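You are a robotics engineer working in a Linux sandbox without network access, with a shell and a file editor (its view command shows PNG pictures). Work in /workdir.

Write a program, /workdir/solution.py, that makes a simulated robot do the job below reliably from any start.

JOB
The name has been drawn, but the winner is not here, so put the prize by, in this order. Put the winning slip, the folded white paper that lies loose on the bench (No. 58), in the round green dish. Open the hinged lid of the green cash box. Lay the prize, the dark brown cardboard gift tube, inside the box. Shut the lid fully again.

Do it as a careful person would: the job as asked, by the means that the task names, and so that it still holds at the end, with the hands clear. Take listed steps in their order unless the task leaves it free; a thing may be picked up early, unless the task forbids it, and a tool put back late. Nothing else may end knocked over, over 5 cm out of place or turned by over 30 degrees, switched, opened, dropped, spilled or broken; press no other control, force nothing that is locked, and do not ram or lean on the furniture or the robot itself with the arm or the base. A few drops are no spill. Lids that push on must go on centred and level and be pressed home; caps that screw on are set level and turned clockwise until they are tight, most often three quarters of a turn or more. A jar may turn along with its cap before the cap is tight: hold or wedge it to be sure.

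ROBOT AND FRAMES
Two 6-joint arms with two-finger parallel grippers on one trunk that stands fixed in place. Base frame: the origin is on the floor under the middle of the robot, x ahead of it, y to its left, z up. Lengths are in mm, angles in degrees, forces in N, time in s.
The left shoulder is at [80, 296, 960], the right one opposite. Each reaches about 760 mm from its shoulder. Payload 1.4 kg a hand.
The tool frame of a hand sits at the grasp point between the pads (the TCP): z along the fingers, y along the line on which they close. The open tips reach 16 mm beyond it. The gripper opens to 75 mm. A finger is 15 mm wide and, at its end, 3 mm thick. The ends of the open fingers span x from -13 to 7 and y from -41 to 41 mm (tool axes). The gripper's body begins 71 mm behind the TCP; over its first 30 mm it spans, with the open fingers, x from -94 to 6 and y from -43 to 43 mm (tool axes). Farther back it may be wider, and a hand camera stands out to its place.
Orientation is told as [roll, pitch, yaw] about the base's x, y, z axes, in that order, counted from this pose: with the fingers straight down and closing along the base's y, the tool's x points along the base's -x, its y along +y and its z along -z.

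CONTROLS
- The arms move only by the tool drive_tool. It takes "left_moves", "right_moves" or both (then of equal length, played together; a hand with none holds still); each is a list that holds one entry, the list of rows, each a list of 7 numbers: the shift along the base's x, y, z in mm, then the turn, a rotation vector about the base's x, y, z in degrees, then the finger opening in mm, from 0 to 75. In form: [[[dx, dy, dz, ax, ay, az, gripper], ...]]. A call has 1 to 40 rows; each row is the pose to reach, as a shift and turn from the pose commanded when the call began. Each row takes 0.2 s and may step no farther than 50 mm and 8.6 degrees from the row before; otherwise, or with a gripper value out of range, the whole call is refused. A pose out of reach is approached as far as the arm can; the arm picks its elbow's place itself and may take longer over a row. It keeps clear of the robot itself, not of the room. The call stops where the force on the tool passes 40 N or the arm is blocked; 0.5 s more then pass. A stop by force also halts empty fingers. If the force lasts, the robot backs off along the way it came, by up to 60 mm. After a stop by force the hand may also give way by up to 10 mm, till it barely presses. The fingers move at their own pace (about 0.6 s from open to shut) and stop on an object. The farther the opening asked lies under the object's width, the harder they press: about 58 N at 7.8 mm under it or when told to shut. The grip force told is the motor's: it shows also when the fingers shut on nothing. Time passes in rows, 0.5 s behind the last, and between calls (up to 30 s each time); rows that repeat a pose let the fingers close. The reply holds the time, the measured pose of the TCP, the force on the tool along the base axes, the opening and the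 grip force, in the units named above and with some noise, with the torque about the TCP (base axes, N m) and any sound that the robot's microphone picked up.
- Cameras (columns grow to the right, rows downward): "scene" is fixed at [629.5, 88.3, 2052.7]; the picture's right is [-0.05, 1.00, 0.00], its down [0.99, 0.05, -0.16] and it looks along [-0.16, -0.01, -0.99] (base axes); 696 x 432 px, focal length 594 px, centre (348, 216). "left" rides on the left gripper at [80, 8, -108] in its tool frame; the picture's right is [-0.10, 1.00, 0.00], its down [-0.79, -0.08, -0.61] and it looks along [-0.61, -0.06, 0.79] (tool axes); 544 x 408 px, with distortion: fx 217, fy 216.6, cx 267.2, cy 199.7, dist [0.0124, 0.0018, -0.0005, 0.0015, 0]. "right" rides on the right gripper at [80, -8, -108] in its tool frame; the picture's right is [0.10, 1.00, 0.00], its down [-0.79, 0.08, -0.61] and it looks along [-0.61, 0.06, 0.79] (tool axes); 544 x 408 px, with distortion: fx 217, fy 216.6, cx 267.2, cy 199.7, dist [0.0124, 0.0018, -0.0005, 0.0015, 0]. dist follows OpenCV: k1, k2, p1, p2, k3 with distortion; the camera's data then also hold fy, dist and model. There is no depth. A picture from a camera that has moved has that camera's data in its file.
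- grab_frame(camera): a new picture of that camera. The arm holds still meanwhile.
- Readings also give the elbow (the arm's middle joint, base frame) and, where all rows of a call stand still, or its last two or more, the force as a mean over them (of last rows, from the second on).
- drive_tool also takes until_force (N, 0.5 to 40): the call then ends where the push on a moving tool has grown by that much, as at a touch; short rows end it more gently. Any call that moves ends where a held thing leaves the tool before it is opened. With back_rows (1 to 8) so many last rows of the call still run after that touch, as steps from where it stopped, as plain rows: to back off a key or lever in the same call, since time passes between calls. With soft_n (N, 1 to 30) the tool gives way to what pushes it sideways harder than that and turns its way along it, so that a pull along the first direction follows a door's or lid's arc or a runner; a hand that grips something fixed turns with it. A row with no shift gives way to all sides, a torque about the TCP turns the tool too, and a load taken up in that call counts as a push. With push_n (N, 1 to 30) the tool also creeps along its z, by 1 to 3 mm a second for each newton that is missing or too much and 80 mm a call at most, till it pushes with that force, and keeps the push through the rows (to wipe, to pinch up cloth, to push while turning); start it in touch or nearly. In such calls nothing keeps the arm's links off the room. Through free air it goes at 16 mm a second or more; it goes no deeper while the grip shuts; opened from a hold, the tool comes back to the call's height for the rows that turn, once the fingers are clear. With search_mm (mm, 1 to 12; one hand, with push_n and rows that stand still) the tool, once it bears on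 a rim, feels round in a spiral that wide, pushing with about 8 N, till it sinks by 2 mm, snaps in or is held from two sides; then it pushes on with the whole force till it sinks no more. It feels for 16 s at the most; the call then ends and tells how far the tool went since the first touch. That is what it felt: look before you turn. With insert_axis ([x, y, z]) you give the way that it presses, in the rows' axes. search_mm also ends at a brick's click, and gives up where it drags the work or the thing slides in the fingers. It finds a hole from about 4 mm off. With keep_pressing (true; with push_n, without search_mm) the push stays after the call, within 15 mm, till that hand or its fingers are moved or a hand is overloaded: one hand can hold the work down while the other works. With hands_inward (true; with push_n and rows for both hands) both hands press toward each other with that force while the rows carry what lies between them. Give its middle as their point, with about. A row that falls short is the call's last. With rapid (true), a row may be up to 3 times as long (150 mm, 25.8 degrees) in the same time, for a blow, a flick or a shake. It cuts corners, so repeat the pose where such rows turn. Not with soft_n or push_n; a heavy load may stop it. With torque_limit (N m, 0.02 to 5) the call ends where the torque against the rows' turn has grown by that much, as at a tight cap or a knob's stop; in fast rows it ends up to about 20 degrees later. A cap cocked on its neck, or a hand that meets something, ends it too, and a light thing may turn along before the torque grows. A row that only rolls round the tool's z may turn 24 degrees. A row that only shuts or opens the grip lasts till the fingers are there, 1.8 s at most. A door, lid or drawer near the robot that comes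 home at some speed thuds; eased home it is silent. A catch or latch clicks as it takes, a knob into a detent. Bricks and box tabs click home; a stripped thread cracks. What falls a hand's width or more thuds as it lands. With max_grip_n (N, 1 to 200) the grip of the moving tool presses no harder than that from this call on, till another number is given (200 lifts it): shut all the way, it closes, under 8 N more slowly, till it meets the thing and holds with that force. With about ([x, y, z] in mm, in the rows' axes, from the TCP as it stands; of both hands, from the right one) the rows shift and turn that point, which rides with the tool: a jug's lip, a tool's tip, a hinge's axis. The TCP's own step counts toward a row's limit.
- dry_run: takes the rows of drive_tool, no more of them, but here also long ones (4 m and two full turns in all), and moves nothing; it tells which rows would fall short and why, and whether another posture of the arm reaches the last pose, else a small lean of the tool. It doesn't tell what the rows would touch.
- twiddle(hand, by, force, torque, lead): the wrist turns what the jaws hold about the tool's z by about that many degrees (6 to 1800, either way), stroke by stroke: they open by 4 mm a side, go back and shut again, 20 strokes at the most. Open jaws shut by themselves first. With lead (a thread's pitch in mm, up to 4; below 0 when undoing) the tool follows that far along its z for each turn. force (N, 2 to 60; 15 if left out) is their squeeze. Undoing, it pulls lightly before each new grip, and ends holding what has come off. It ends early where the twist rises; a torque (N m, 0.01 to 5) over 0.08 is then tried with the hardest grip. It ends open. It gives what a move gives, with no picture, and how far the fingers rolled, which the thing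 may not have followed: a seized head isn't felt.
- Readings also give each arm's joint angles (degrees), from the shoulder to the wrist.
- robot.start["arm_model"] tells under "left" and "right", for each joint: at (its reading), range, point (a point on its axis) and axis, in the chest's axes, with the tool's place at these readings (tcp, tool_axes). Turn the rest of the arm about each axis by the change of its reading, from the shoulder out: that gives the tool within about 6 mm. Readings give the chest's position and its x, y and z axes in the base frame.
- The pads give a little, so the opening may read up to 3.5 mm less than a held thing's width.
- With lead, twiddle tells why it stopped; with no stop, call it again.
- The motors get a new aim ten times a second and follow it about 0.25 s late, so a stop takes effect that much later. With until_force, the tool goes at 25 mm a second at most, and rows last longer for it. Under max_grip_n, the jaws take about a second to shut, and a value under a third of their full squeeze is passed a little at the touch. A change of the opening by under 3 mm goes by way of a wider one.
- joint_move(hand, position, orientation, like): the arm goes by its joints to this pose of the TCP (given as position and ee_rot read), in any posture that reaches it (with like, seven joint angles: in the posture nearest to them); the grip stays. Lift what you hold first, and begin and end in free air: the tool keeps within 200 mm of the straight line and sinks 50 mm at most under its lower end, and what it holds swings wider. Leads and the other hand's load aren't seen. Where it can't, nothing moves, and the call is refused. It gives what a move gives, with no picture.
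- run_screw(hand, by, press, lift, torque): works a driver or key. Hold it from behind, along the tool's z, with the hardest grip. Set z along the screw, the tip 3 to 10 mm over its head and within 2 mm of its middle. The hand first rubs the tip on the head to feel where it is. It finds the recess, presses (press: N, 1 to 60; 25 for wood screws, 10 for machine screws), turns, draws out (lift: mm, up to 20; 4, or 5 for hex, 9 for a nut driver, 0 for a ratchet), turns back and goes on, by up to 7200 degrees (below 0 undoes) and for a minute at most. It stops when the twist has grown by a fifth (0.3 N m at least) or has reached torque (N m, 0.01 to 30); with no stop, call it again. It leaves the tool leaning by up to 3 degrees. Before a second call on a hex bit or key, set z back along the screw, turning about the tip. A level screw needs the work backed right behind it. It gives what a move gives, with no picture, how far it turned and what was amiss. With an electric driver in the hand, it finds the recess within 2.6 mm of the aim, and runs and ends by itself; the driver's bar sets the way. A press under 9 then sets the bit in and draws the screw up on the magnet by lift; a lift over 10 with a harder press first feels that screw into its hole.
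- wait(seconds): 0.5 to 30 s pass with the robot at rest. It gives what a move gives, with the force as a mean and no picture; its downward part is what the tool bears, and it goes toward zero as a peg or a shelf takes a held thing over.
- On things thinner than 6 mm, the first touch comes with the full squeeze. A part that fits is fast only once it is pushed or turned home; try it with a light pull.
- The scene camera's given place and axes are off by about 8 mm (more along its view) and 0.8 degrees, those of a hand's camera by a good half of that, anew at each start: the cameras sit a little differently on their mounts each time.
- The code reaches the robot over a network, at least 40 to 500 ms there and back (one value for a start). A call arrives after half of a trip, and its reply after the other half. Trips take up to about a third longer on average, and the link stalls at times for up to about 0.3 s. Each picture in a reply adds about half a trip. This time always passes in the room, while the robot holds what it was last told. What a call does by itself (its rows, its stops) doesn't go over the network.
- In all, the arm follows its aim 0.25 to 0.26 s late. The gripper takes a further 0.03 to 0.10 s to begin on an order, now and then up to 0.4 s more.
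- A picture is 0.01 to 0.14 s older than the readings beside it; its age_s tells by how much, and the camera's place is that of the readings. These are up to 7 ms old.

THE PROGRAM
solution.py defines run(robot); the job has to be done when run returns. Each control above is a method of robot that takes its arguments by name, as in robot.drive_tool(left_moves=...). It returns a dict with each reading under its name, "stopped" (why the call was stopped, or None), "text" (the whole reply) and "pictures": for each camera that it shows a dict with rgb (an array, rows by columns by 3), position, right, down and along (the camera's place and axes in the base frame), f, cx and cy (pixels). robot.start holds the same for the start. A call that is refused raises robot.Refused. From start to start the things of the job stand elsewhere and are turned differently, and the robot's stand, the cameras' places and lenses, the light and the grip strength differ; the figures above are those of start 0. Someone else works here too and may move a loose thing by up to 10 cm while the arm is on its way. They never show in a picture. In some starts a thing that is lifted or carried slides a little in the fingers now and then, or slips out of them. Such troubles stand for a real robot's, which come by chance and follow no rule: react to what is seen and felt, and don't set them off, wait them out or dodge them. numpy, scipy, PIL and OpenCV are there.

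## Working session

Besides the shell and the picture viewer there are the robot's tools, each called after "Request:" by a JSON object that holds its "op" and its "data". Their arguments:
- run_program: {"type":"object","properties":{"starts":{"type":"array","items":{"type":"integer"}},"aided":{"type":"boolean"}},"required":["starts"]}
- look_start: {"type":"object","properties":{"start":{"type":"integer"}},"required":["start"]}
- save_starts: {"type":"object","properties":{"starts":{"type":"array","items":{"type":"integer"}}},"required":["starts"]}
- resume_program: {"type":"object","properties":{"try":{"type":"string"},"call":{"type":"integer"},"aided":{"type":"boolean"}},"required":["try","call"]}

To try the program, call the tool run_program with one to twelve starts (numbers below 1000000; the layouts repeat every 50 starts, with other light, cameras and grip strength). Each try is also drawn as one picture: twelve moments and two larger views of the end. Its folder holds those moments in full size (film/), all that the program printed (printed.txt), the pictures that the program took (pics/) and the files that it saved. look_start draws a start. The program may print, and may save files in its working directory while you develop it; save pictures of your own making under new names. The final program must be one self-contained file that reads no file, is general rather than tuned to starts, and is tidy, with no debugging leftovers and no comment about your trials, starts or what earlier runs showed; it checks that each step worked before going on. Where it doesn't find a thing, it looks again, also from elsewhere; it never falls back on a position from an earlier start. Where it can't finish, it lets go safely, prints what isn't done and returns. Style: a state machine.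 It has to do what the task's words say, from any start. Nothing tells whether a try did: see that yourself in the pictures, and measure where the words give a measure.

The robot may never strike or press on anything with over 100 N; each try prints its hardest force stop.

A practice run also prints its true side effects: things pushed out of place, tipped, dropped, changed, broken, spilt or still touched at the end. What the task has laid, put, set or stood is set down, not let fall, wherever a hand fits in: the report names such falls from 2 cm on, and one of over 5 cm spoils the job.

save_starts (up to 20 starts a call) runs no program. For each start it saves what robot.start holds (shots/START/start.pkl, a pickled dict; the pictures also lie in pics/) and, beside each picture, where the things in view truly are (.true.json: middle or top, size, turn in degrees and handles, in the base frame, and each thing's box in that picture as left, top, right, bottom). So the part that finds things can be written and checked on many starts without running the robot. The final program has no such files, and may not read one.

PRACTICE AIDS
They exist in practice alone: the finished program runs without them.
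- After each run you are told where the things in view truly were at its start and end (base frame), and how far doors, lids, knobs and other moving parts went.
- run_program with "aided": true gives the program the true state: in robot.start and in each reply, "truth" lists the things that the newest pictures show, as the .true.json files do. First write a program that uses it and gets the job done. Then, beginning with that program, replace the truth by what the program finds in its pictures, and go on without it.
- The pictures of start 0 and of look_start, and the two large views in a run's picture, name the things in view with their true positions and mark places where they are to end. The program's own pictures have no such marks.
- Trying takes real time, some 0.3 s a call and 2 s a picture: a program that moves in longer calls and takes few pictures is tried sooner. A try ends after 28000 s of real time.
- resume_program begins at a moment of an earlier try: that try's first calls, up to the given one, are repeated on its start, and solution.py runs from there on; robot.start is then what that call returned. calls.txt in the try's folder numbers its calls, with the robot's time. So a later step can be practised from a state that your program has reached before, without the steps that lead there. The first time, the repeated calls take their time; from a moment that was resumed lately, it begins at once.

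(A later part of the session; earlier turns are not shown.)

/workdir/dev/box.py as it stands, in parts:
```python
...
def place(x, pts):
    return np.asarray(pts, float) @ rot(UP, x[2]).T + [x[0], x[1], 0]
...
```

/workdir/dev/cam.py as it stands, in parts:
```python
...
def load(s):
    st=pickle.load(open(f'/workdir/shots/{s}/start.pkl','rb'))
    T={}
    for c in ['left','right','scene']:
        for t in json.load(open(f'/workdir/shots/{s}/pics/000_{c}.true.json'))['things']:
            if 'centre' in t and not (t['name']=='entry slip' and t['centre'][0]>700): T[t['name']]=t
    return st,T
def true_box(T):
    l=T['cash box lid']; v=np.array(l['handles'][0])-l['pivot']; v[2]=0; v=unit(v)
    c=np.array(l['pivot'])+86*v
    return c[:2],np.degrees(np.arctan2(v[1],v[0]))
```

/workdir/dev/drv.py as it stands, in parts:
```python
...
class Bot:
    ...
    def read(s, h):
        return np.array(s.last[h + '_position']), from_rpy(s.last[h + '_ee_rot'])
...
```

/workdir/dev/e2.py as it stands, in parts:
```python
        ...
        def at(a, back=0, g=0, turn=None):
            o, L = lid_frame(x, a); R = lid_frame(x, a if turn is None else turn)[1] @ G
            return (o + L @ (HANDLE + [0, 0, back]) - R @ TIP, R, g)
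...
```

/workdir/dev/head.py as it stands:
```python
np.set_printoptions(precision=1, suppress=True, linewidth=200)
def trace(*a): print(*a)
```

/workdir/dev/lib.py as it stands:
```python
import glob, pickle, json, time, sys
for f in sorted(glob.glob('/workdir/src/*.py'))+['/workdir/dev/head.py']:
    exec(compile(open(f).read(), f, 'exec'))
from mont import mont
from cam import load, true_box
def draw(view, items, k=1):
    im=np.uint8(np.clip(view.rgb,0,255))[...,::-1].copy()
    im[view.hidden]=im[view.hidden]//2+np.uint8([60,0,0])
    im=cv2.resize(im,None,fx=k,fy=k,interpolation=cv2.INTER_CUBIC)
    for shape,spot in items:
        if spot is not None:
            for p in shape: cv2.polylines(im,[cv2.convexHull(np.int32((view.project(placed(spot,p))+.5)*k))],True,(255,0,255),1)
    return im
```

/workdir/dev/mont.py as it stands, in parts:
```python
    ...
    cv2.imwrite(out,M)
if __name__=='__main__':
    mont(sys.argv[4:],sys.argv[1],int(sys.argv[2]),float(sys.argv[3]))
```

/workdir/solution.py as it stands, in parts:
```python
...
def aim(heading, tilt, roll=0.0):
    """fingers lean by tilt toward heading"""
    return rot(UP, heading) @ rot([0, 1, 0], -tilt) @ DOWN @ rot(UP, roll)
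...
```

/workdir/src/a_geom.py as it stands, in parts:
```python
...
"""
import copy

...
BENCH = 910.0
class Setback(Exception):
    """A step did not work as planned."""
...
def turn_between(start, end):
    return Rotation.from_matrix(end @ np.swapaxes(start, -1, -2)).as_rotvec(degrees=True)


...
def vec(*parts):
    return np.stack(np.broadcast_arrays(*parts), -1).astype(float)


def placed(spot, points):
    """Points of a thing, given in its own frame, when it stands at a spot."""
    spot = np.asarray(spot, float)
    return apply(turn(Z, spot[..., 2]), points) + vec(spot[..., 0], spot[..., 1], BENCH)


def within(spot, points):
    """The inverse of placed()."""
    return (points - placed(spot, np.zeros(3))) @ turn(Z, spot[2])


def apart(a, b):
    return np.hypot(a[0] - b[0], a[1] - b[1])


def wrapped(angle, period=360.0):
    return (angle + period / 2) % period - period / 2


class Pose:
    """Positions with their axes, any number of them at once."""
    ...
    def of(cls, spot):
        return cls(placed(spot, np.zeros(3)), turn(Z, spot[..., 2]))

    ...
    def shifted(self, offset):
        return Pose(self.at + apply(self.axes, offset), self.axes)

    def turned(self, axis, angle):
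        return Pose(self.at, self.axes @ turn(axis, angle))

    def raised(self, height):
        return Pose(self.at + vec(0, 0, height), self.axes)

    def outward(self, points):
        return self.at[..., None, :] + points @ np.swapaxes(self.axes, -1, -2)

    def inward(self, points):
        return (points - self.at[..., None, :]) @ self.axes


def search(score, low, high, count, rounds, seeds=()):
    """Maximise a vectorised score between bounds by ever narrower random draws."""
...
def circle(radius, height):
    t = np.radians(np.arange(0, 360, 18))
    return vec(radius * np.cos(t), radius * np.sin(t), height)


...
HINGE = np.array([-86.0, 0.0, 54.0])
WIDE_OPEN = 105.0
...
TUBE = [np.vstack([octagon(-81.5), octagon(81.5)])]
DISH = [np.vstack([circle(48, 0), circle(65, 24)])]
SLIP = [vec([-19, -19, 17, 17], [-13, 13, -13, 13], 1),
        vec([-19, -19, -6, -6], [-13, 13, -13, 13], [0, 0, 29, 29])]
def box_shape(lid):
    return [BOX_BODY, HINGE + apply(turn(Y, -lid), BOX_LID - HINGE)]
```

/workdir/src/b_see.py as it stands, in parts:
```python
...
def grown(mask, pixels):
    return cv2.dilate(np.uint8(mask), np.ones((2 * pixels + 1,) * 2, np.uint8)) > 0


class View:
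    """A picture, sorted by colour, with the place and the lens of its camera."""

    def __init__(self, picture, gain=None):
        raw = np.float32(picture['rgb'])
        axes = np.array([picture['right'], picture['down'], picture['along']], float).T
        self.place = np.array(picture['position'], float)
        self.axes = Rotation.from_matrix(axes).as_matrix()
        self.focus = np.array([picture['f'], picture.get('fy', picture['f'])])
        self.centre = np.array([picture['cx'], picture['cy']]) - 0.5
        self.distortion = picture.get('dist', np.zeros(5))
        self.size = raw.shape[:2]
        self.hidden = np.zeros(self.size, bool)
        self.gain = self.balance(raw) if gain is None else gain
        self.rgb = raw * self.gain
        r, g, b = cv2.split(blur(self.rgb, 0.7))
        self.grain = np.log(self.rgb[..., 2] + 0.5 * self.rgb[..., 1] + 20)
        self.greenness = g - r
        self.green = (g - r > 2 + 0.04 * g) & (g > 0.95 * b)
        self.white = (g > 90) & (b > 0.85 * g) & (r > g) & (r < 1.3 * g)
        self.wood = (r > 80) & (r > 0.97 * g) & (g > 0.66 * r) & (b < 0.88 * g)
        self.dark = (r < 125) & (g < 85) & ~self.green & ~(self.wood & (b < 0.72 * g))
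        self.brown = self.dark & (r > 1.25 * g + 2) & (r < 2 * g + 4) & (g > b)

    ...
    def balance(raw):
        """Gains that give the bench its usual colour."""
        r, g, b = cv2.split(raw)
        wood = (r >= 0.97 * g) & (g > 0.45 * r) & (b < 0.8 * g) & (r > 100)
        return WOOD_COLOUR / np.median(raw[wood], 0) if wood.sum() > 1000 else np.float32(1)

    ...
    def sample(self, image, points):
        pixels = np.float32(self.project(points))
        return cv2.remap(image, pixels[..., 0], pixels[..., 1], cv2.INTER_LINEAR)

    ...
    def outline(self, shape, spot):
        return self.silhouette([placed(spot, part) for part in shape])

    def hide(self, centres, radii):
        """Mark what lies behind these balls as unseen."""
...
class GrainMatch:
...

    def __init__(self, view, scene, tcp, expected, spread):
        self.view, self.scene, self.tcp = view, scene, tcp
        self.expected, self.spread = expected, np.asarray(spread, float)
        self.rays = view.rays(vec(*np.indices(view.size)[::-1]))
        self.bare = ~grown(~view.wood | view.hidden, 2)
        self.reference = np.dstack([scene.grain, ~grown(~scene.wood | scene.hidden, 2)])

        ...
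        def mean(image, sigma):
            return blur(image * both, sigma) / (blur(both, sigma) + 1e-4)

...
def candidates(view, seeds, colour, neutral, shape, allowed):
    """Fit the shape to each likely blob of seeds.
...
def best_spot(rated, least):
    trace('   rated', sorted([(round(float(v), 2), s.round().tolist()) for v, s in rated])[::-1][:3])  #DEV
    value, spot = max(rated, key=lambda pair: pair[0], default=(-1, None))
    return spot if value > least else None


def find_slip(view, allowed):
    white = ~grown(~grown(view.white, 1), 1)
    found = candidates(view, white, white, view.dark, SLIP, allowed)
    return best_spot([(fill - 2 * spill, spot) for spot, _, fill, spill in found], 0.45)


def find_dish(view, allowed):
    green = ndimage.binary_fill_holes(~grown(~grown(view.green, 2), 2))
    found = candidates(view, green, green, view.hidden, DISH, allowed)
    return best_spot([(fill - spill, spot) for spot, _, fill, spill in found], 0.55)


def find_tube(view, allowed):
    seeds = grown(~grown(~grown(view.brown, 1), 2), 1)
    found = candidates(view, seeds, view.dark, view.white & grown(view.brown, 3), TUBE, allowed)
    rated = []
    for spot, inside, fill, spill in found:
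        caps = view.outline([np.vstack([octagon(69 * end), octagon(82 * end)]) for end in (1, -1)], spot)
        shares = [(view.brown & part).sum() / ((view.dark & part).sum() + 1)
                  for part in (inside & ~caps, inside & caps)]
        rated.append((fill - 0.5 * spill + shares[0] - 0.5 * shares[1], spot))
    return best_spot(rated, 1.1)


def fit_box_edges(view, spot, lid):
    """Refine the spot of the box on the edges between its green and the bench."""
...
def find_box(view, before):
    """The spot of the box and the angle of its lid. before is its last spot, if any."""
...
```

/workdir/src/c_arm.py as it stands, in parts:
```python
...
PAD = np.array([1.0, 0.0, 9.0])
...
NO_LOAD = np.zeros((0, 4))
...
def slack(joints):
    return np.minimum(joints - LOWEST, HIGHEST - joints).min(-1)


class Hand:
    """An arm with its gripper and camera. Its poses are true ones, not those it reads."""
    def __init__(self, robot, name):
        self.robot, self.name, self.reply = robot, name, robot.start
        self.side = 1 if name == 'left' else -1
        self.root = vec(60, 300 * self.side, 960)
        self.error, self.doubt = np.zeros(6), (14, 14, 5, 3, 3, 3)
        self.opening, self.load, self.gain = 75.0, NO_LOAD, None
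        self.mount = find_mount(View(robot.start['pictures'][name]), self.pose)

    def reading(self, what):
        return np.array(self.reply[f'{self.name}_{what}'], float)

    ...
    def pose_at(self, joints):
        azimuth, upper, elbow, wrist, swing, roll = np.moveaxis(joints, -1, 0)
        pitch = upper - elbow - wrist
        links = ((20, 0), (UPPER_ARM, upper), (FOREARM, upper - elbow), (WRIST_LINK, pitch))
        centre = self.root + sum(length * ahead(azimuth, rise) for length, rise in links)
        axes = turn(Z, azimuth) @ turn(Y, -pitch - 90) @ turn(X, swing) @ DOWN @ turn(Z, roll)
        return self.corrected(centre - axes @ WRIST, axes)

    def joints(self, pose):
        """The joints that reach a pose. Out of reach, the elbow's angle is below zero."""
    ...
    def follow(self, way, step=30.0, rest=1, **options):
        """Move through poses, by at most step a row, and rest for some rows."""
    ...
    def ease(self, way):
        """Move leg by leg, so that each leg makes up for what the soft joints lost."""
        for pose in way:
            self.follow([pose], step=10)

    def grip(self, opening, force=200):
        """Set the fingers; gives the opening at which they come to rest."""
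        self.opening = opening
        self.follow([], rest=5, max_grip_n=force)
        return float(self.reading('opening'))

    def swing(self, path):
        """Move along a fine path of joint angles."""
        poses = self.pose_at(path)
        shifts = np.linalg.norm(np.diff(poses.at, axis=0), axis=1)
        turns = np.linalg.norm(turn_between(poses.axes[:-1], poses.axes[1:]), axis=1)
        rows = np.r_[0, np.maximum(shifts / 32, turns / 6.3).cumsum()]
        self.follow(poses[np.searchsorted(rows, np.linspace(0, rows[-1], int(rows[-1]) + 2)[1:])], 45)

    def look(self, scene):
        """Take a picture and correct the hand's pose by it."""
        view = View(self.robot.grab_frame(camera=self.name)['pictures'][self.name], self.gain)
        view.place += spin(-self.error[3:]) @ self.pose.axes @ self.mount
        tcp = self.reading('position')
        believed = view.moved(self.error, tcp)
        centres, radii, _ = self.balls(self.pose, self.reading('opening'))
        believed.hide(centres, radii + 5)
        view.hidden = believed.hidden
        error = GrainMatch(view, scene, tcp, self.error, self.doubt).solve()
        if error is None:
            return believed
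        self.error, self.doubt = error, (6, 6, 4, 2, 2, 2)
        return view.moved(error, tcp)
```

```bash
cd /workdir && python - <<'EOF'
s=open('src/b_see.py').read()
s=s.replace("def __init__(self, picture, gain=None):","def __init__(self, picture):")
s=s.replace("""        self.gain = self.balance(raw) if gain is None else gain
        self.rgb = raw * self.gain
""","""        self.rgb = raw * self.balance(raw)
""")
s=s.replace('''    found = candidates(view, white, white, view.dark, SLIP, allowed)
    return best_spot([(fill - 2 * spill, spot) for spot, _, fill, spill in found], 0.45)''','''    rated = []
    for spot, inside, fill, spill in candidates(view, white, white, view.dark, SLIP, allowed):
        around = view.outline([circle(45, 0)], spot) & ~(inside | view.hidden | view.green)
        rated.append((fill - 2 * spill - 2 * view.dark[around].sum() / (around.sum() + 1), spot))
    return best_spot(rated, 0.45)''')
open('src/b_see.py','w').write(s)
s=open('src/c_arm.py').read()
s=s.replace("self.opening, self.load, self.gain = 75.0, NO_LOAD, None","self.opening, self.load = 75.0, NO_LOAD").replace("[self.name], self.gain)","[self.name])")
open('src/c_arm.py','w').write(s)
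EOF
cat > src/d_plan.py <<'EOF'


# ---------------------------------------------------------------- planning

CELL = 4.0
GRID = vec(np.arange(150, 1000, CELL)[:, None], np.arange(-800, 800, CELL), BENCH)
CLUTTER_HEIGHT = 36.0
AMPLE, TIGHT = 14.0, 3.0
HOVER = 70.0


def slab(points, middle, half):
    """Distance from a block; inside it, below zero."""
    beyond = [abs(points[..., i] - middle[i]) - half[i] for i in range(len(half))]
    return np.sqrt(sum(np.maximum(b, 0) ** 2 for b in beyond)) + np.minimum(np.max(beyond, 0), 0)


def lid_pose(box, lid):
    return Pose.of(box).shifted(HINGE).turned(Y, -np.asarray(lid))


class Bench:
    """Where the things are, and how much room they leave."""

    def __init__(self, scene):
        self.spots, self.lid = {}, 0.0
        wood = scene.sample(np.float32(scene.wood), GRID)[:, abs(GRID[0, :, 1]) < 400]
        self.edge = GRID[np.argmax(ndimage.median_filter(wood.mean(1), 9) > 0.3), 0, 0]
        self.map_clutter(scene)

    def map_clutter(self, scene):
        bare = scene.sample(np.float32(scene.wood | scene.hidden), GRID + 12 * Z) > 0.5
        clutter = ndimage.binary_opening(~bare & (GRID[..., 0] > self.edge + 16), iterations=2)
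        self.bare = CELL * ndimage.distance_transform_edt(~clutter)

    def gap(self, points, lid, without=None, touching=False):
        """Distance to the nearest thing. Points that are touching ignore bench top and lid."""
        box, height = self.spots['box'], points[..., 2] - BENCH
        top = slab(points, (self.edge + 990, 0, BENCH - 500), (1000, 2000, 500))
        cover = slab(lid_pose(box, lid).inward(points), (88, 0, 14), (87, 124, 14))
        cells = np.clip((points - GRID[0, 0])[..., :2] / CELL, 0, np.subtract(self.bare.shape, 1))
        bare = self.bare[cells[..., 0].astype(int), cells[..., 1].astype(int)]
        wall = slab(within(box, points), (0, 0), (82, 123)) + 0.11 * np.clip(54 - height, 0, 54)
        rim = np.linalg.norm(points[..., :2] - self.spots['dish'][:2], axis=-1) - 62
        gaps = [np.where(touching, np.inf, np.minimum(top, cover)),
                np.hypot(bare, np.maximum(height - CLUTTER_HEIGHT, 0)),
                np.hypot(wall, np.maximum(height - 53, 0)) - 1,
                np.hypot(rim, np.maximum(height - 21, 0)) - 3,
                slab(points, (0, 0, 700), (120, 370, 320))]
        for name, half in (('tube', (82, 20, 20)), ('slip', (19, 13, 15))):
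            if name != without and name in self.spots:
                gaps.append(slab(within(self.spots[name], points), (0, 0, half[2]), half))
        return np.min(gaps, 0)

    def room(self, hand, pose, opening, lid, without=None, touching=False):
        """How far an arm in this pose is from striking something or from its joints' ends."""
        centres, radii, tips = hand.balls(pose, opening)
        gap = (self.gap(centres, lid, without, tips & touching) - radii).min(-1)
        return np.minimum(gap, 2 * slack(hand.joints(pose)))

    def route(self, hand, goal, without=None):
        """A clear path of joint angles to the goal; a load stays over the bench if it can."""
        start = hand.joints(hand.pose)

        def path(bulges, count):
            share = np.linspace(0, 1, count)[:, None]
            return start + share * (goal - start) + np.sin(np.pi * share * [1, 2, 3]) @ bulges

        ends = self.room(hand, hand.pose_at(np.array([start, goal])), hand.opening, self.lid, without)
        ramp = 5.0 * np.arange(20)
        wanted = np.minimum(np.minimum(ends[0] + ramp, ends[1] + ramp[::-1]), 30)

        def shortfall(bulges):
            poses = hand.pose_at(path(bulges, len(wanted)))
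            room = self.room(hand, poses, hand.opening, self.lid, without)
            overhang = np.maximum(self.edge + 40 - poses.at[..., 0], 0) * bool(len(hand.load))
            return (np.maximum(wanted - room, 0) ** 2 + overhang).mean(-1), room.min(-1)

        def score(draws):
            return -shortfall(draws.reshape(-1, 3, 6))[0] - (draws ** 2).sum(1) / 150

        bulge = np.zeros((3, 6))
        if shortfall(bulge)[0] > 2:
            limit = np.outer([1, 0.5, 0.25], [40, 40, 50, 50, 40, 40]).ravel()
            bulge = search(score, -limit, limit, 160, 8, [bulge.ravel()])[0].reshape(3, 6)
        trace('   route', hand.name, ends, shortfall(bulge), bulge[0])  #DEV
        if shortfall(bulge)[1] < min(ends.min() - TIGHT, 2 * TIGHT):
            raise Setback(f'the {hand.name} arm has no clear way')
        return path(bulge, 400)


def best_plan(options, rate, low, high):
    """The option and the parameters that leave most room at least cost."""
    plans = []
    for option in options:
        def score(draws):
            room, cost = rate(*option, *draws.T[..., None])
            return np.minimum(room.min(-1), AMPLE) - cost[:, 0]

        parameters, value = search(score, low, high, 60 * len(low), 9)
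        room = rate(*option, *parameters)[0].min()
        trace('   plan', [getattr(o, 'name', getattr(o, '__name__', o)) for o in option], parameters, round(value, 1), round(room, 1))  #DEV
        if room > TIGHT:
            plans.append((value, *option, parameters))
    return max(plans, key=lambda plan: plan[0])[1:] if plans else None


@dataclass(frozen=True)
class Thing:
    """A loose thing and how it is held."""
    name: str
    shape: list
    find: object
    grip: tuple
    across: float
    opening: float
    force: float
    balls: list
    leeway: tuple

    def grip_pose(self, spot, flip, lean, along, roll, tilt=0.0):
        """The hand that holds it at a spot: leaning and shifted along it, rolled round it."""
        middle = Pose.of(spot).shifted(self.grip).raised(1.4 * abs(tilt))
        held = middle.turned(Z, self.across + flip).turned(Y, -tilt).shifted(vec(along, 0, 0))
        return held.turned(X, roll).turned(Y, 180 - lean).shifted(-PAD)


WINNING_SLIP = Thing('slip', SLIP, find_slip, grip=(-12, 0, 13), across=90, opening=44, force=200,
                     balls=[(0, 0, 14, 22)], leeway=(0, 25, 0))
GIFT_TUBE = Thing('tube', TUBE, find_tube, grip=(0, 0, 16), across=0, opening=62, force=200,
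                  balls=[(x, 0, 20, 21) for x in range(-69, 70, 23)], leeway=(50, 50, 15))


def rate_pick(bench, thing, hand, *grip):
    lean, along, roll = grip[1:]
    poses = thing.grip_pose(bench.spots[thing.name], *grip).raised([0, HOVER])
    room = bench.room(hand, poses, thing.opening, bench.lid, thing.name, True)
    return room, 0.03 * abs(lean - 10) + 0.08 * abs(along) + 0.006 * roll ** 2


def rate_place(bench, thing, hand, spot, floor, *grip):
    roll, tilt = grip[3:]
    poses = thing.grip_pose(spot, *grip).raised([floor, floor + HOVER])
    room = bench.room(hand, poses, thing.opening - 10, bench.lid, thing.name, True)
    balls = np.array(thing.balls)
    points = Pose.of(spot).raised(AMPLE).outward(balls[:, :3])
    gap = np.minimum(bench.gap(points, bench.lid, thing.name), points[..., 0] - bench.edge) - balls[:, 3]
    return np.minimum(room, gap.min(-1)), 0.002 * roll ** 2 + 0.6 * abs(tilt)


def plan_transfer(bench, after, thing, hands, target, floor, scatter, grip=None):
    """Gives hand, grip, the roll at the pick, and the spot and the hand's pose at the target."""
    def lay(x, y, heading):
        return vec(target[0] + x, target[1] + y, heading)

    def rate(hand, flip, lean, along, pick_roll, x, y, heading, roll, tilt):
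        room, cost = rate_place(after, thing, hand, lay(x, y, heading), floor, flip, lean, along, roll, tilt)
        if not grip:
            pick = rate_pick(bench, thing, hand, flip, lean, along, pick_roll)
            room, cost = np.minimum(room, pick[0]), cost + pick[1]
        return room, cost + 2 * np.hypot(x, y) / scatter

    along, roll, tilt = thing.leeway
    high = np.array([55, along, 30, scatter, scatter, 200, roll, tilt], float)
    low = -high
    if grip:
        low[:2] = high[:2] = grip[1:]
    plan = best_plan(product(hands, grip[:1] if grip else (0, 180)), rate, low, high)
    if plan is None:
        return None
    hand, flip, (lean, along, pick_roll, x, y, heading, roll, tilt) = plan
    return Transfer(hand, (flip, lean, along), pick_roll, lay(x, y, heading), (roll, tilt))


Transfer = namedtuple('Transfer', 'hand grip roll spot slant')


class ByHandle:
    """The lid is moved by pinching the handle on its top."""
    opening, force = 36, 200
    low, high = (-32, -40, -45, -45), (32, 75, 45, 45)
    pinched_from, home = 0.0, -3.0

    def __init__(self, box, flip, along, lean, first_roll, last_roll):
        self.box, self.flip, self.along, self.lean = box, flip, along, lean
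        self.rolls = first_roll, last_roll
        self.cost = 0.02 * abs(along) + 0.02 * abs(lean - 30) + 0.08 * (abs(first_roll) + abs(last_roll))

    def pose(self, lid, back=0.0):
        roll = self.rolls[0] + (self.rolls[1] - self.rolls[0]) * lid / WIDE_OPEN
        handle = lid_pose(self.box, lid).shifted(vec(86, self.along, 34)).turned(Y, -roll)
        return handle.shifted(vec(0, 0, back)).turned(Z, self.flip).turned(Y, 180 - self.lean).shifted(-PAD)


class ByTab:
    """A finger lifts the lid by its tab and skirt; near upright, the skirt is pinched."""
    opening, force = 60, 15
    low, high = (-1, -40, -40, -15), (1, 40, 40, 8)
    pinched_from, home = 66.0, -6.0
    # Angle of the lid, the lower fingertip's x and z in the lid's frame, the hand's pitch.
    STATIONS = np.array([(-6, 165, -12, 30), (0, 166, -12, 30), (6, 165, -2, 30), (14, 152, -5, 29),
                         (25, 145, 4, 15), (40, 144, 17, 5), (52, 142, 25, -3), (66, 142, 23, -19),
                         (105, 142, 18, 15)], float)

    def __init__(self, box, flip, side, first_yaw, last_yaw, steeper):
        self.box, self.flip, self.along, self.steeper = box, flip, np.copysign(22, side), steeper
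        self.yaws = first_yaw, last_yaw
        self.cost = 0.12 * abs(first_yaw) + 0.05 * abs(last_yaw) + 0.1 * abs(steeper + 8)

    def pose(self, lid, back=0.0):
        x, z, pitch = (np.interp(lid, self.STATIONS[:, 0], column) for column in self.STATIONS.T[1:])
        pitch = pitch + self.steeper * np.interp(lid, (14, 30), (1, 0))
        yaw = self.yaws[0] + (self.yaws[1] - self.yaws[0]) * lid / WIDE_OPEN
        tip = lid_pose(self.box, lid).shifted(vec(x, self.along, z)).turned(Y, lid - 90 - pitch)
        middle = tip.turned(X, yaw).shifted(vec(self.opening / 2, 0, -16 - np.asarray(back)))
        return middle.turned(Z, self.flip)


def plan_lid(bench, hands):
    """Gives the hand that moves the lid and its track."""
    lids = np.array([0, 0, 20, 45, 66, 85, WIDE_OPEN, WIDE_OPEN])
    backs = np.array([45, 0, 0, 0, 0, 0, 0, 45])

    def rate(hand, kind, *parameters):
        track = kind(bench.spots['box'], *parameters)
        poses = track.pose(lids, backs)
        return bench.room(hand, poses, kind.opening, lids, touching=True), track.cost

    for kind in (ByHandle, ByTab):
        plan = best_plan(product(hands, [kind], (90, -90)), rate, kind.low, kind.high)
        if plan:
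            hand, _, flip, parameters = plan
            return hand, kind(bench.spots['box'], flip, *parameters)
    raise Setback('no hand can reach the lid')
EOF
sed -i 's/^import copy$/import copy\nfrom collections import namedtuple\nfrom dataclasses import dataclass\nfrom itertools import product/' src/a_geom.py
cat > dev/t10.py <<'EOF'
import sys; sys.path.insert(0,'dev')
import lib; from lib import *
np.set_printoptions(precision=0,suppress=True,linewidth=200)
class Fake: pass
R=[]
lib.trace=lambda *a:R.append(a)
def world(s):
    st,T=load(s); r=Fake(); r.start=st; H=[Hand(r,n) for n in('left','right')]
    v=View(st['pictures']['scene']); c,a=true_box(T); b,_=find_box(v,None); off=b[:2]-c
    v.place[:2]-=off; B=Bench(v)
    B.spots={'box':vec(*c,a),'dish':vec(*T['green dish']['centre'][:2],0),'tube':vec(*T['gift tube']['centre'][:2],T['gift tube']['yaw']),'slip':vec(*T['entry slip']['centre'][:2],-19)}
    for h in H:
        c_,r_,_=h.balls(h.pose,75); v.hide(c_,r_+25)
    for n,sh in (('box',box_shape(0)),('dish',DISH),('tube',TUBE),('slip',SLIP)): v.hidden|=grown(v.outline(sh,B.spots[n]),7)
    B.map_clutter(v); return B,H,T
def show(tag):
    P=sorted([a for a in R if a[0]=='   plan'],key=lambda a:-a[3]); R.clear(); print('  ',tag,*P[0][1:],'| 2nd',P[1][3],'t',round(time.time()-show.t,1)); show.t=time.time()
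if __name__=='__main__':
  for s in map(int,sys.argv[1:]):
    B,H,T=world(s); print(s,B.spots['box'],B.edge-T['entry slip']['centre'][0]); show.t=time.time()
    plan_transfer(B,B,WINNING_SLIP,H,B.spots['dish'],8,5); show('slip'); del B.spots['slip']
    try: plan_lid(B,H)
    except Setback as e: print(e)
    show('lid'); B.lid=WIDE_OPEN
    plan_transfer(B,B,GIFT_TUBE,H,B.spots['box'],5,50); show('tube')
EOF
export OMP_NUM_THREADS=1; (python dev/t10.py $(seq 0 9) > /tmp/a.txt 2>&1 & python dev/t10.py 14 15 16 17 18 27 38 46 > /tmp/b.txt 2>&1; wait); cat /tmp/a.txt /tmp/b.txt
```

```text
0 [587. 185. 142.] -78.0
   slip ['right', 0] [ 17.   0.  -1.   0.  -0. -27.  -6.   0.] 5.7 6.0 | 2nd 2.0 t 1.2
no hand can reach the lid
   lid ['left', 'ByTab', 90] [ 1. -0. -0. -8.] 0.2 0.2 | 2nd 0.2 t 2.4
   tube ['left', 0] [ 26.   0.  11. -15.   2.  32. -11.   0.] 10.8 13.0 | 2nd 2.3 t 1.1
1 [ 583.   63. -178.] -84.0
   slip ['right', 0] [ 16.   0.  -1.   0.  -0. -53.  -2.   0.] 5.8 6.0 | 2nd -5.4 t 1.2
no hand can reach the lid
   lid ['left', 'ByTab', 90] [ 0. -0.  0. -8.] 0.2 0.2 | 2nd -0.1 t 2.3
   tube ['left', 0] [ -4.  -3.  -8.   6. -15.  73. -30.  -0.] 9.5 13.0 | 2nd 9.3 t 1.1
2 [486. 135. -95.] -82.0
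   slip ['right', 0] [ 14.   0.  -4.  -0.   0. -14.  -9.   0.] 5.6 6.0 | 2nd -1.5 t 1.1
   lid ['left', 'ByHandle', 90] [-2. 47.  0. -9.] 12.9 14.6 | 2nd -57.0 t 1.2
   tube ['left', 180] [  22.   -0.  -11.   -0.    0. -159.   -3.   -0.] 11.9 13.0 | 2nd -71.5 t 1.0
3 [519.  55. -80.] -82.0
   slip ['right', 0] [ 24.   0.  -2.   0.  -0. -56.   1.   0.] 5.6 6.0 | 2nd -19.9 t 1.1
   lid ['left', 'ByHandle', 90] [-4. 41. -0. -7.] 13.1 14.3 | 2nd -15.3 t 1.2
   tube ['left', 0] [ 28.   0.   4.  -9.  -1.   2. -10.  -0.] 11.8 13.0 | 2nd -45.0 t 1.1
4 [563. 103. 178.] -84.0
   slip ['right', 0] [ 17.   0.  -2.   0.  -0. -41.  -2.   0.] 5.7 6.0 | 2nd -16.5 t 1.1
no hand can reach the lid
   lid ['left', 'ByTab', 90] [ 0. -0. -0. -8.] 0.2 0.2 | 2nd 0.2 t 2.4
   tube ['left', 180] [ 28.  -3.  -5.  -5.  13. 111.  12.  -0.] 11.1 13.0 | 2nd 10.9 t 1.1
5 [616. 159. 175.] -78.0
   slip ['right', 0] [ 10.   0.  -1.  -0.   0. -81.   0.   0.] 6.0 6.0 | 2nd 4.6 t 1.1
no hand can reach the lid
   lid ['left', 'ByTab', 90] [-1. -0. -0. -8.] 0.2 0.2 | 2nd 0.1 t 2.3
   tube ['left', 180] [17.  3. -3. 10. 11. 89. 29.  0.] 10.1 13.0 | 2nd -74.7 t 1.1
6 [584. 166. -68.] -88.0
   slip ['right', 0] [ 15.   0.  -0.   0.  -0. -24.  -4.   0.] 5.8 6.0 | 2nd 5.1 t 1.2
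   lid ['left', 'ByHandle', 90] [-0. 44.  0. -8.] 13.1 14.8 | 2nd -17.6 t 1.3
   tube ['left', 0] [ 38.  -3.  -5. -14.  -2.  23.   4.  -0.] 11.2 13.0 | 2nd -51.7 t 1.1
7 [555. 155. -91.] -84.0
   slip ['right', 0] [10.  0. -0. -0.  0.  6. -1.  0.] 6.0 6.0 | 2nd 4.8 t 1.2
   lid ['left', 'ByHandle', 90] [ -0.  37.   0. -11.] 13.0 14.4 | 2nd -55.6 t 1.2
   tube ['left', 0] [28. -0. -4. -2. -6. -5.  1. -0.] 12.1 13.0 | 2nd 8.1 t 1.1
8 [542. 171.  -2.] -88.0
   slip ['right', 0] [10.  0. -1.  0. -0. -7. -4.  0.] 5.9 6.0 | 2nd 5.0 t 1.1
   lid ['left', 'ByHandle', -90] [  0.  31.  16. -30.] 10.3 14.0 | 2nd 10.1 t 1.1
   tube ['left', 180] [ 27.  -7.  -1.  17.   2. 109.  15.  -3.] 8.8 13.0 | 2nd -1.1 t 1.0
9 [605.  68.  80.] -82.0
   slip ['right', 0] [ 10.   0.   0.   0.  -0. -27.  -6.   0.] 5.9 6.0 | 2nd 5.0 t 1.1
   lid ['right', 'ByHandle', -90] [32. 57. 17.  0.] 10.0 12.5 | 2nd 4.5 t 1.1
   tube ['left', 0] [ 42. -33.  -1.  11.  -2.  -5.  -8.   0.] 8.8 13.0 | 2nd -3.3 t 1.0
14 [ 518.  228. -177.] -80.0
   slip ['right', 0] [ 13.   0.  -0.   0.  -0. -55.   0.   0.] 5.9 6.0 | 2nd 4.3 t 1.2
no hand can reach the lid
   lid ['left', 'ByTab', 90] [ 1. -0.  0. -8.] 0.2 0.2 | 2nd 0.2 t 2.4
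   tube ['left', 0] [ 10.  -7. -12.  -3.  -1. -62.  16.   0.] 10.9 13.0 | 2nd -72.4 t 1.0
15 [ 535.  131. -101.] -84.0
   slip ['right', 0] [ 25.   0.   1.   0.  -0. -62.  -1.   0.] 5.5 6.0 | 2nd -4.5 t 1.1
   lid ['left', 'ByHandle', 90] [-13.  60.  -0.  -3.] 12.9 14.0 | 2nd -70.9 t 1.1
   tube ['left', 0] [ 22.   6. -28.   2.  -1.  12. -13.   0.] 7.0 13.0 | 2nd -38.2 t 1.0
16 [559. 260.  -3.] -84.0
   slip ['right', 0] [ 32.   0.   1.  -0.  -0. -63.  -1.   0.] 5.3 6.0 | 2nd -0.6 t 1.1
   lid ['left', 'ByHandle', 90] [ -0.  30.  22. -27.] 10.1 14.0 | 2nd 10.0 t 1.1
   tube ['right', 0] [ 55. -41.   3.   7. -34.  36.  35.   2.] -16.7 -7.2 | 2nd -17.4 t 1.0
17 [668. 212.  -5.] -82.0
   slip ['right', 0] [ 20.   0.  -2.  -0.   0. -70.   1.   0.] 5.7 6.0 | 2nd 5.3 t 1.1
   lid ['left', 'ByHandle', 90] [ 1.  8. 36. -9.] 10.0 14.1 | 2nd 9.9 t 1.1
   tube ['left', 180] [ 37.  -7. -11. -29. -10. 178. -11.   0.] -20.8 -17.1 | 2nd -77.8 t 1.1
18 [527. 172.  -1.] -86.0
   slip ['right', 0] [ 11.   0.  -1.   0.  -0. -30.  -3.   0.] 5.9 6.0 | 2nd -8.2 t 1.2
   lid ['left', 'ByHandle', -90] [ -6.  29.  14. -30.] 10.4 14.1 | 2nd 10.0 t 1.1
   tube ['left', 0] [  1.   9.  30.   4.  -3. -99.  15.   2.] -5.5 2.7 | 2nd -6.1 t 1.0
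27 [673. -75.  -5.] -86.0
   slip ['right', 0] [  10.    0.    0.   -0.    0. -100.   -1.    0.] 6.0 6.0 | 2nd 5.9 t 1.2
   lid ['right', 'ByHandle', 90] [-32.  30.  37.  -5.] 6.3 10.3 | 2nd 6.0 t 1.2
   tube ['right', 0] [ 53. -26.  -1.  10. -40.  53.  -5.   2.] -5.2 1.3 | 2nd -23.9 t 1.0
38 [439. 248. -81.] -80.0
   slip ['right', 0] [ 10.   0.  -0.   0.   0. -61.   0.   0.] 6.0 6.0 | 2nd 5.1 t 1.1
   lid ['left', 'ByHandle', 90] [-13.  58.  -0.  -9.] 12.5 14.0 | 2nd -64.1 t 1.2
   tube ['left', 0] [ -1.  19. -25.  -7. -16.  29. -15.   1.] 5.6 13.0 | 2nd -25.2 t 1.1
46 [602. 158. -12.] -80.0
   slip ['right', 0] [ 23.   0.  -1.   0.  -0. -41.   0.   0.] 5.6 6.0 | 2nd -18.8 t 1.2
   lid ['left', 'ByHandle', -90] [ -2.  31.  27. -22.] 10.0 14.0 | 2nd 9.9 t 1.3
   tube ['left', 180] [ 26.  -0.   3. -16.  12.  86.  19.   1.] -3.6 -1.0 | 2nd -70.7 t 1.1
```

```bash
cd /workdir && sed -i 's/backs = np.array(\[45, 0, 0, 0, 0, 0, 0, 45\])/backs = np.array([45, 12, 0, 0, 0, 0, 0, 45])/; s/lids = np.array(\[0, 0, 20, 45/lids = np.array([0, 0, 14, 40/' src/d_plan.py && cat > src/e_job.py <<'EOF'


# ----------------------------------------------------------------- the job

PARKED = np.array([50.0, 122, 100, 88, 0, 0])
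LOOKOUT = np.array([-20.0, 95, 74, 88, 0, 0])
MOST_SETBACKS = 10


class Job:
    """The state machine: each state does one step and gives the next state."""

    def __init__(self, robot):
        self.robot = robot
        self.hands = [Hand(robot, name) for name in ('left', 'right')]
        self.scene = View(robot.start['pictures']['scene'])
        self.bench = Bench(self.scene)
        self.spots = self.bench.spots
        self.hand = self.thing = self.transfer = None
        self.slip_in_dish = self.tube_in_box = self.lid_shut = False

    def run(self):
        state, setbacks = self.get_ready, 0
        while state:
            trace('STATE', state.__name__)  #DEV
            try:
                state = state()
            except (Setback, self.robot.Refused) as trouble:
                print(f'{state.__name__}: {trouble}')
                setbacks += 1
                state = self.recover if setbacks < MOST_SETBACKS else self.give_up

    # States

    def get_ready(self):
        for hand in self.hands:
            hand.follow([hand.pose.raised(max(BENCH + 115 - hand.pose.at[2], 0))], rest=0)
            self.take_posture(hand, LOOKOUT)
            hand.look(self.scene)
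            self.take_posture(hand, PARKED)
        return self.survey

    def survey(self):
        self.park()
        self.map_bench()
        if not self.slip_in_dish:
            return self.fetch_slip
        if not self.tube_in_box:
            return self.fetch_tube if self.bench.lid else self.open_lid
        return self.shut_lid if self.bench.lid or not self.lid_shut else None

    def fetch_slip(self):
        self.pick(WINNING_SLIP, plan_transfer(self.bench, self.bench, WINNING_SLIP, self.hands, self.spots['dish'], 8, 5))
        return self.lay_slip

    def lay_slip(self):
        self.lay('dish', 8, 5)
        view = self.hand.look(self.scene)
        dish = self.spots['dish']
        if find_slip(view, lambda point: apart(point, dish) < 50) is None:
            raise Setback('the slip is not seen in the dish')
        self.slip_in_dish = True
        return self.survey

    def open_lid(self):
        self.move_lid(0.0, WIDE_OPEN)
        return self.survey

    def fetch_tube(self):
        self.pick(GIFT_TUBE, plan_transfer(self.bench, self.bench, GIFT_TUBE, self.hands, self.spots['box'], 4, 50))
        return self.lay_tube

    def lay_tube(self):
        self.lay('box', 4, 50)
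        view = self.hand.look(self.scene)
        self.tube_in_box = True
        return self.survey

    def shut_lid(self):
        self.move_lid(self.bench.lid, 0.0)
        self.lid_shut = True
        return self.survey

    def recover(self):
        return None

    def give_up(self):
        return None

    # Seeing

    def look_from_above(self):
        self.scene = View(self.robot.grab_frame(camera='scene')['pictures']['scene'])
        for hand in self.hands:
            centres, radii, _ = hand.balls(hand.pose, hand.reading('opening'))
            self.scene.hide(centres, radii + 15)
        return copy.copy(self.scene)

    def map_bench(self):
        view = self.look_from_above()

        def on_bench(point):
            return -10 < point[0] - self.bench.edge < 400 and abs(point[1]) < 620

        def note(name, spot, shape):
            if spot is None:
                raise Setback(f'the {name} is not found')
            self.spots[name] = spot
            view.hidden = view.hidden | grown(view.outline(shape, spot), 2)

        box, self.bench.lid = find_box(view, self.spots.get('box'))
        note('box', box, box_shape(self.bench.lid))
        note('dish', find_dish(view, on_bench), DISH)
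        if not self.tube_in_box:
            note('tube', find_tube(view, on_bench), TUBE)
        if not self.slip_in_dish:
            note('slip', find_slip(view, on_bench), SLIP)
        view.hidden = grown(view.hidden, 3)
        self.bench.map_clutter(view)
        trace('   spots', self.spots, self.bench.lid)  #DEV

    # Moving

    @staticmethod
    def take_posture(hand, posture):
        hand.swing(np.linspace(hand.joints(hand.pose), posture * [hand.side, 1, 1, 1, 1, 1], 400))

    def park(self):
        if self.hand:
            self.hand.swing(self.bench.route(self.hand, PARKED * [self.hand.side, 1, 1, 1, 1, 1]))
            self.hand = None

    def travel(self, pose):
        self.hand.swing(self.bench.route(self.hand, self.hand.joints(pose)))
        return self.hand.look(self.scene)

    def pick(self, thing, transfer):
        if transfer is None:
            raise Setback(f'no hand can carry the {thing.name}')
        hand = self.hand = transfer.hand
        expected = self.spots[thing.name]
        hand.opening = thing.opening
        view = self.travel(thing.grip_pose(expected, *transfer.grip, transfer.roll).raised(HOVER))
        spot = thing.find(view, lambda point: apart(point, expected) < 60)
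        trace('   seen', spot, 'expected', expected)  #DEV
        if spot is None or apart(spot, expected) > 15 or abs(wrapped(spot[2] - expected[2], 180)) > 30:
            raise Setback(f'the {thing.name} is not where it was')
        flip, lean, along = transfer.grip
        grip = (flip + 180 * round((spot[2] - expected[2]) / 180), lean, along)
        pose = thing.grip_pose(spot, *grip, transfer.roll)
        hand.ease(pose.raised([40, 12, 0]))
        width = hand.grip(0, thing.force)
        balls = np.array(thing.balls)
        hand.load = np.c_[pose.inward(placed(spot, balls[:, :3])), balls[:, 3]]
        self.thing, self.transfer = thing, transfer._replace(grip=grip)
        del self.spots[thing.name]
        hand.follow([pose.raised(HOVER)], step=15)
        view = hand.look(self.scene)

    def lay(self, target, floor, scatter):
        hand, thing = self.hand, self.thing
        plan = plan_transfer(self.bench, self.bench, thing, [hand], self.spots[target], floor, scatter, self.transfer.grip)
        if plan is None:
            raise Setback(f'the {target} is out of reach')
        pose = thing.grip_pose(plan.spot, *plan.grip, *plan.slant).raised(floor)
        view = self.travel(pose.raised(HOVER))
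        self.look_from_above()
        hand.ease(pose.raised([50, 12, 0]))
        hand.grip(thing.opening - 10)
        hand.load, self.thing = NO_LOAD, None
        hand.follow([pose.raised(HOVER)], step=15)

    def move_lid(self, start, end):
        hand, track = plan_lid(self.bench, self.hands)
        self.hand, hand.opening = hand, track.opening
        view = self.travel(track.pose(start, 45))
        box, lid = find_box(self.look_from_above(), track.box)
        trace('   box again', box, track.box, fit_box_edges(view, track.box, start))  #DEV
        if box is None or lid != start or apart(box, track.box) > 6 or abs(box[2] - track.box[2]) > 4:
            raise Setback('the box is not as it was')
        hand.ease(track.pose(start, np.array([25, 8, 0])))

        def sweep(first, last):
            if first != last:
                hand.follow(track.pose(np.linspace(first, last, int(abs(last - first) / 3) + 2)[1:]))

        if end > start:
            sweep(start, track.pinched_from)
            hand.grip(0, track.force)
            hand.look(self.scene)  #DEV
            sweep(track.pinched_from, end - 10)
            sweep(end - 10, end)
            hand.grip(track.opening)
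        else:
            hand.grip(0, track.force)
            sweep(start, track.pinched_from + 10)
            sweep(track.pinched_from + 10, track.pinched_from)
            hand.grip(track.opening)
            sweep(track.pinched_from, track.home)
        hand.follow([track.pose(end, 45)], step=15)
EOF
cat > dev/head.py <<'EOF'


# DEV
import pickle, time
np.set_printoptions(precision=1, suppress=True, linewidth=220)
LOG = []
def trace(*a):
    print(*a)
    if a[0] == 'STATE': LOG.append(('state', a[1]))
def trace_move(h, aim, n):
    rep = h.reply
    extra = [l for l in rep['text'].split('\n') if not l.startswith(('t:', 'left_', 'right_', 'chest', 'left joints', 'right joints'))]
    print(f'{Spy.n:3d}', h.name[0], 't', rep['t'], 'rows', n, 'aim', aim.at.round(), 'err', h.pose.at - aim.at, turn_between(aim.axes, h.pose.axes), 'F', h.reading('force').round(),
          'open', h.reading('opening'), h.reading('grasp_force'), 'slack', round(slack(h.joints(h.pose))), rep['stopped'] or '', extra or '')
class Spy:
    n = 0
    def __init__(s, r): s.r = r; s.start = r.start; s.Refused = r.Refused; LOG.append(('start', r.start))
    def drive_tool(s, **k):
        rep = s.r.drive_tool(**k); Spy.n += 1; LOG.append(('go', rep, k)); return rep
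    def grab_frame(s, camera):
        rep = s.r.grab_frame(camera=camera); Spy.n += 1
        j = Spy.job
        LOG.append((camera, rep, dict(n=Spy.n, spots=dict(j.spots), lid=j.bench.lid, edge=j.bench.edge, hands={h.name: {k: v for k, v in vars(h).items() if k != 'robot'} for h in j.hands})))
        T = [(t['name'], t.get('now', t.get('centre')), t.get('yaw', t.get('pivot'))) for t in rep.get('truth') or [] if t['name'] in ('cash box lid', 'gift tube', 'entry slip', 'green dish') and t.get('centre', [0])[0] < 780]
        print(f'{Spy.n:3d}', 'grab', camera, *T)
        return rep
def run(robot):
    t = time.process_time()
    try:
        Spy.job = Job(Spy(robot)); Spy.job.run()
    finally:
        print('cpu', time.process_time() - t)
        pickle.dump(LOG, open('log.pkl', 'wb'))
EOF
cat > dev/mk.sh <<'EOF'
cd /workdir; cat src/*.py dev/head.py $@ > solution.py
EOF
sh dev/mk.sh
cat > dev/t11.py <<'EOF'
from t10 import *
for s in (0,6,18,2):
    B,H,T=world(s); h=H[0]
    P=h.pose_at(np.linspace(h.joints(h.pose.raised(max(BENCH+115-h.pose.at[2],0))),LOOKOUT,5)); print(h.joints(h.pose),h.joints(P[0]),P.at.ravel())
print(h.pose_at(np.linspace(LOOKOUT,PARKED,5)).at)
EOF
python dev/t11.py
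```

```text
[-11.  82. 105.  67.   0. -11.] [-11.  86.  76. 100.   0. -11.] [ 299.  246. 1025.  308.  236. 1035.  316.  225. 1046.  323.  214. 1060.  329.  202. 1075.]
[  0.  85.  74. 101.   0.   0.] [  0.  85.  74. 101.   0.   0.] [ 306.  302. 1033.  316.  279. 1041.  323.  255. 1050.  328.  229. 1062.  329.  202. 1075.]
[ 36.  89.  77. 101.  -0.  36.] [ 36.  89.  77. 101.  -0.  36.] [ 238.  461. 1034.  284.  412. 1042.  317.  350. 1051.  333.  278. 1062.  329.  202. 1075.]
[ 16.  83. 105.  68.   0.  16.] [ 16.  86.  77. 100.   0.  16.] [ 290.  378. 1025.  311.  340. 1035.  325.  297. 1046.  331.  250. 1059.  329.  202. 1075.]
[[ 329.  202. 1075.]
 [ 316.  289. 1072.]
 [ 279.  359. 1065.]
 [ 227.  407. 1054.]
 [ 170.  431. 1041.]]
```

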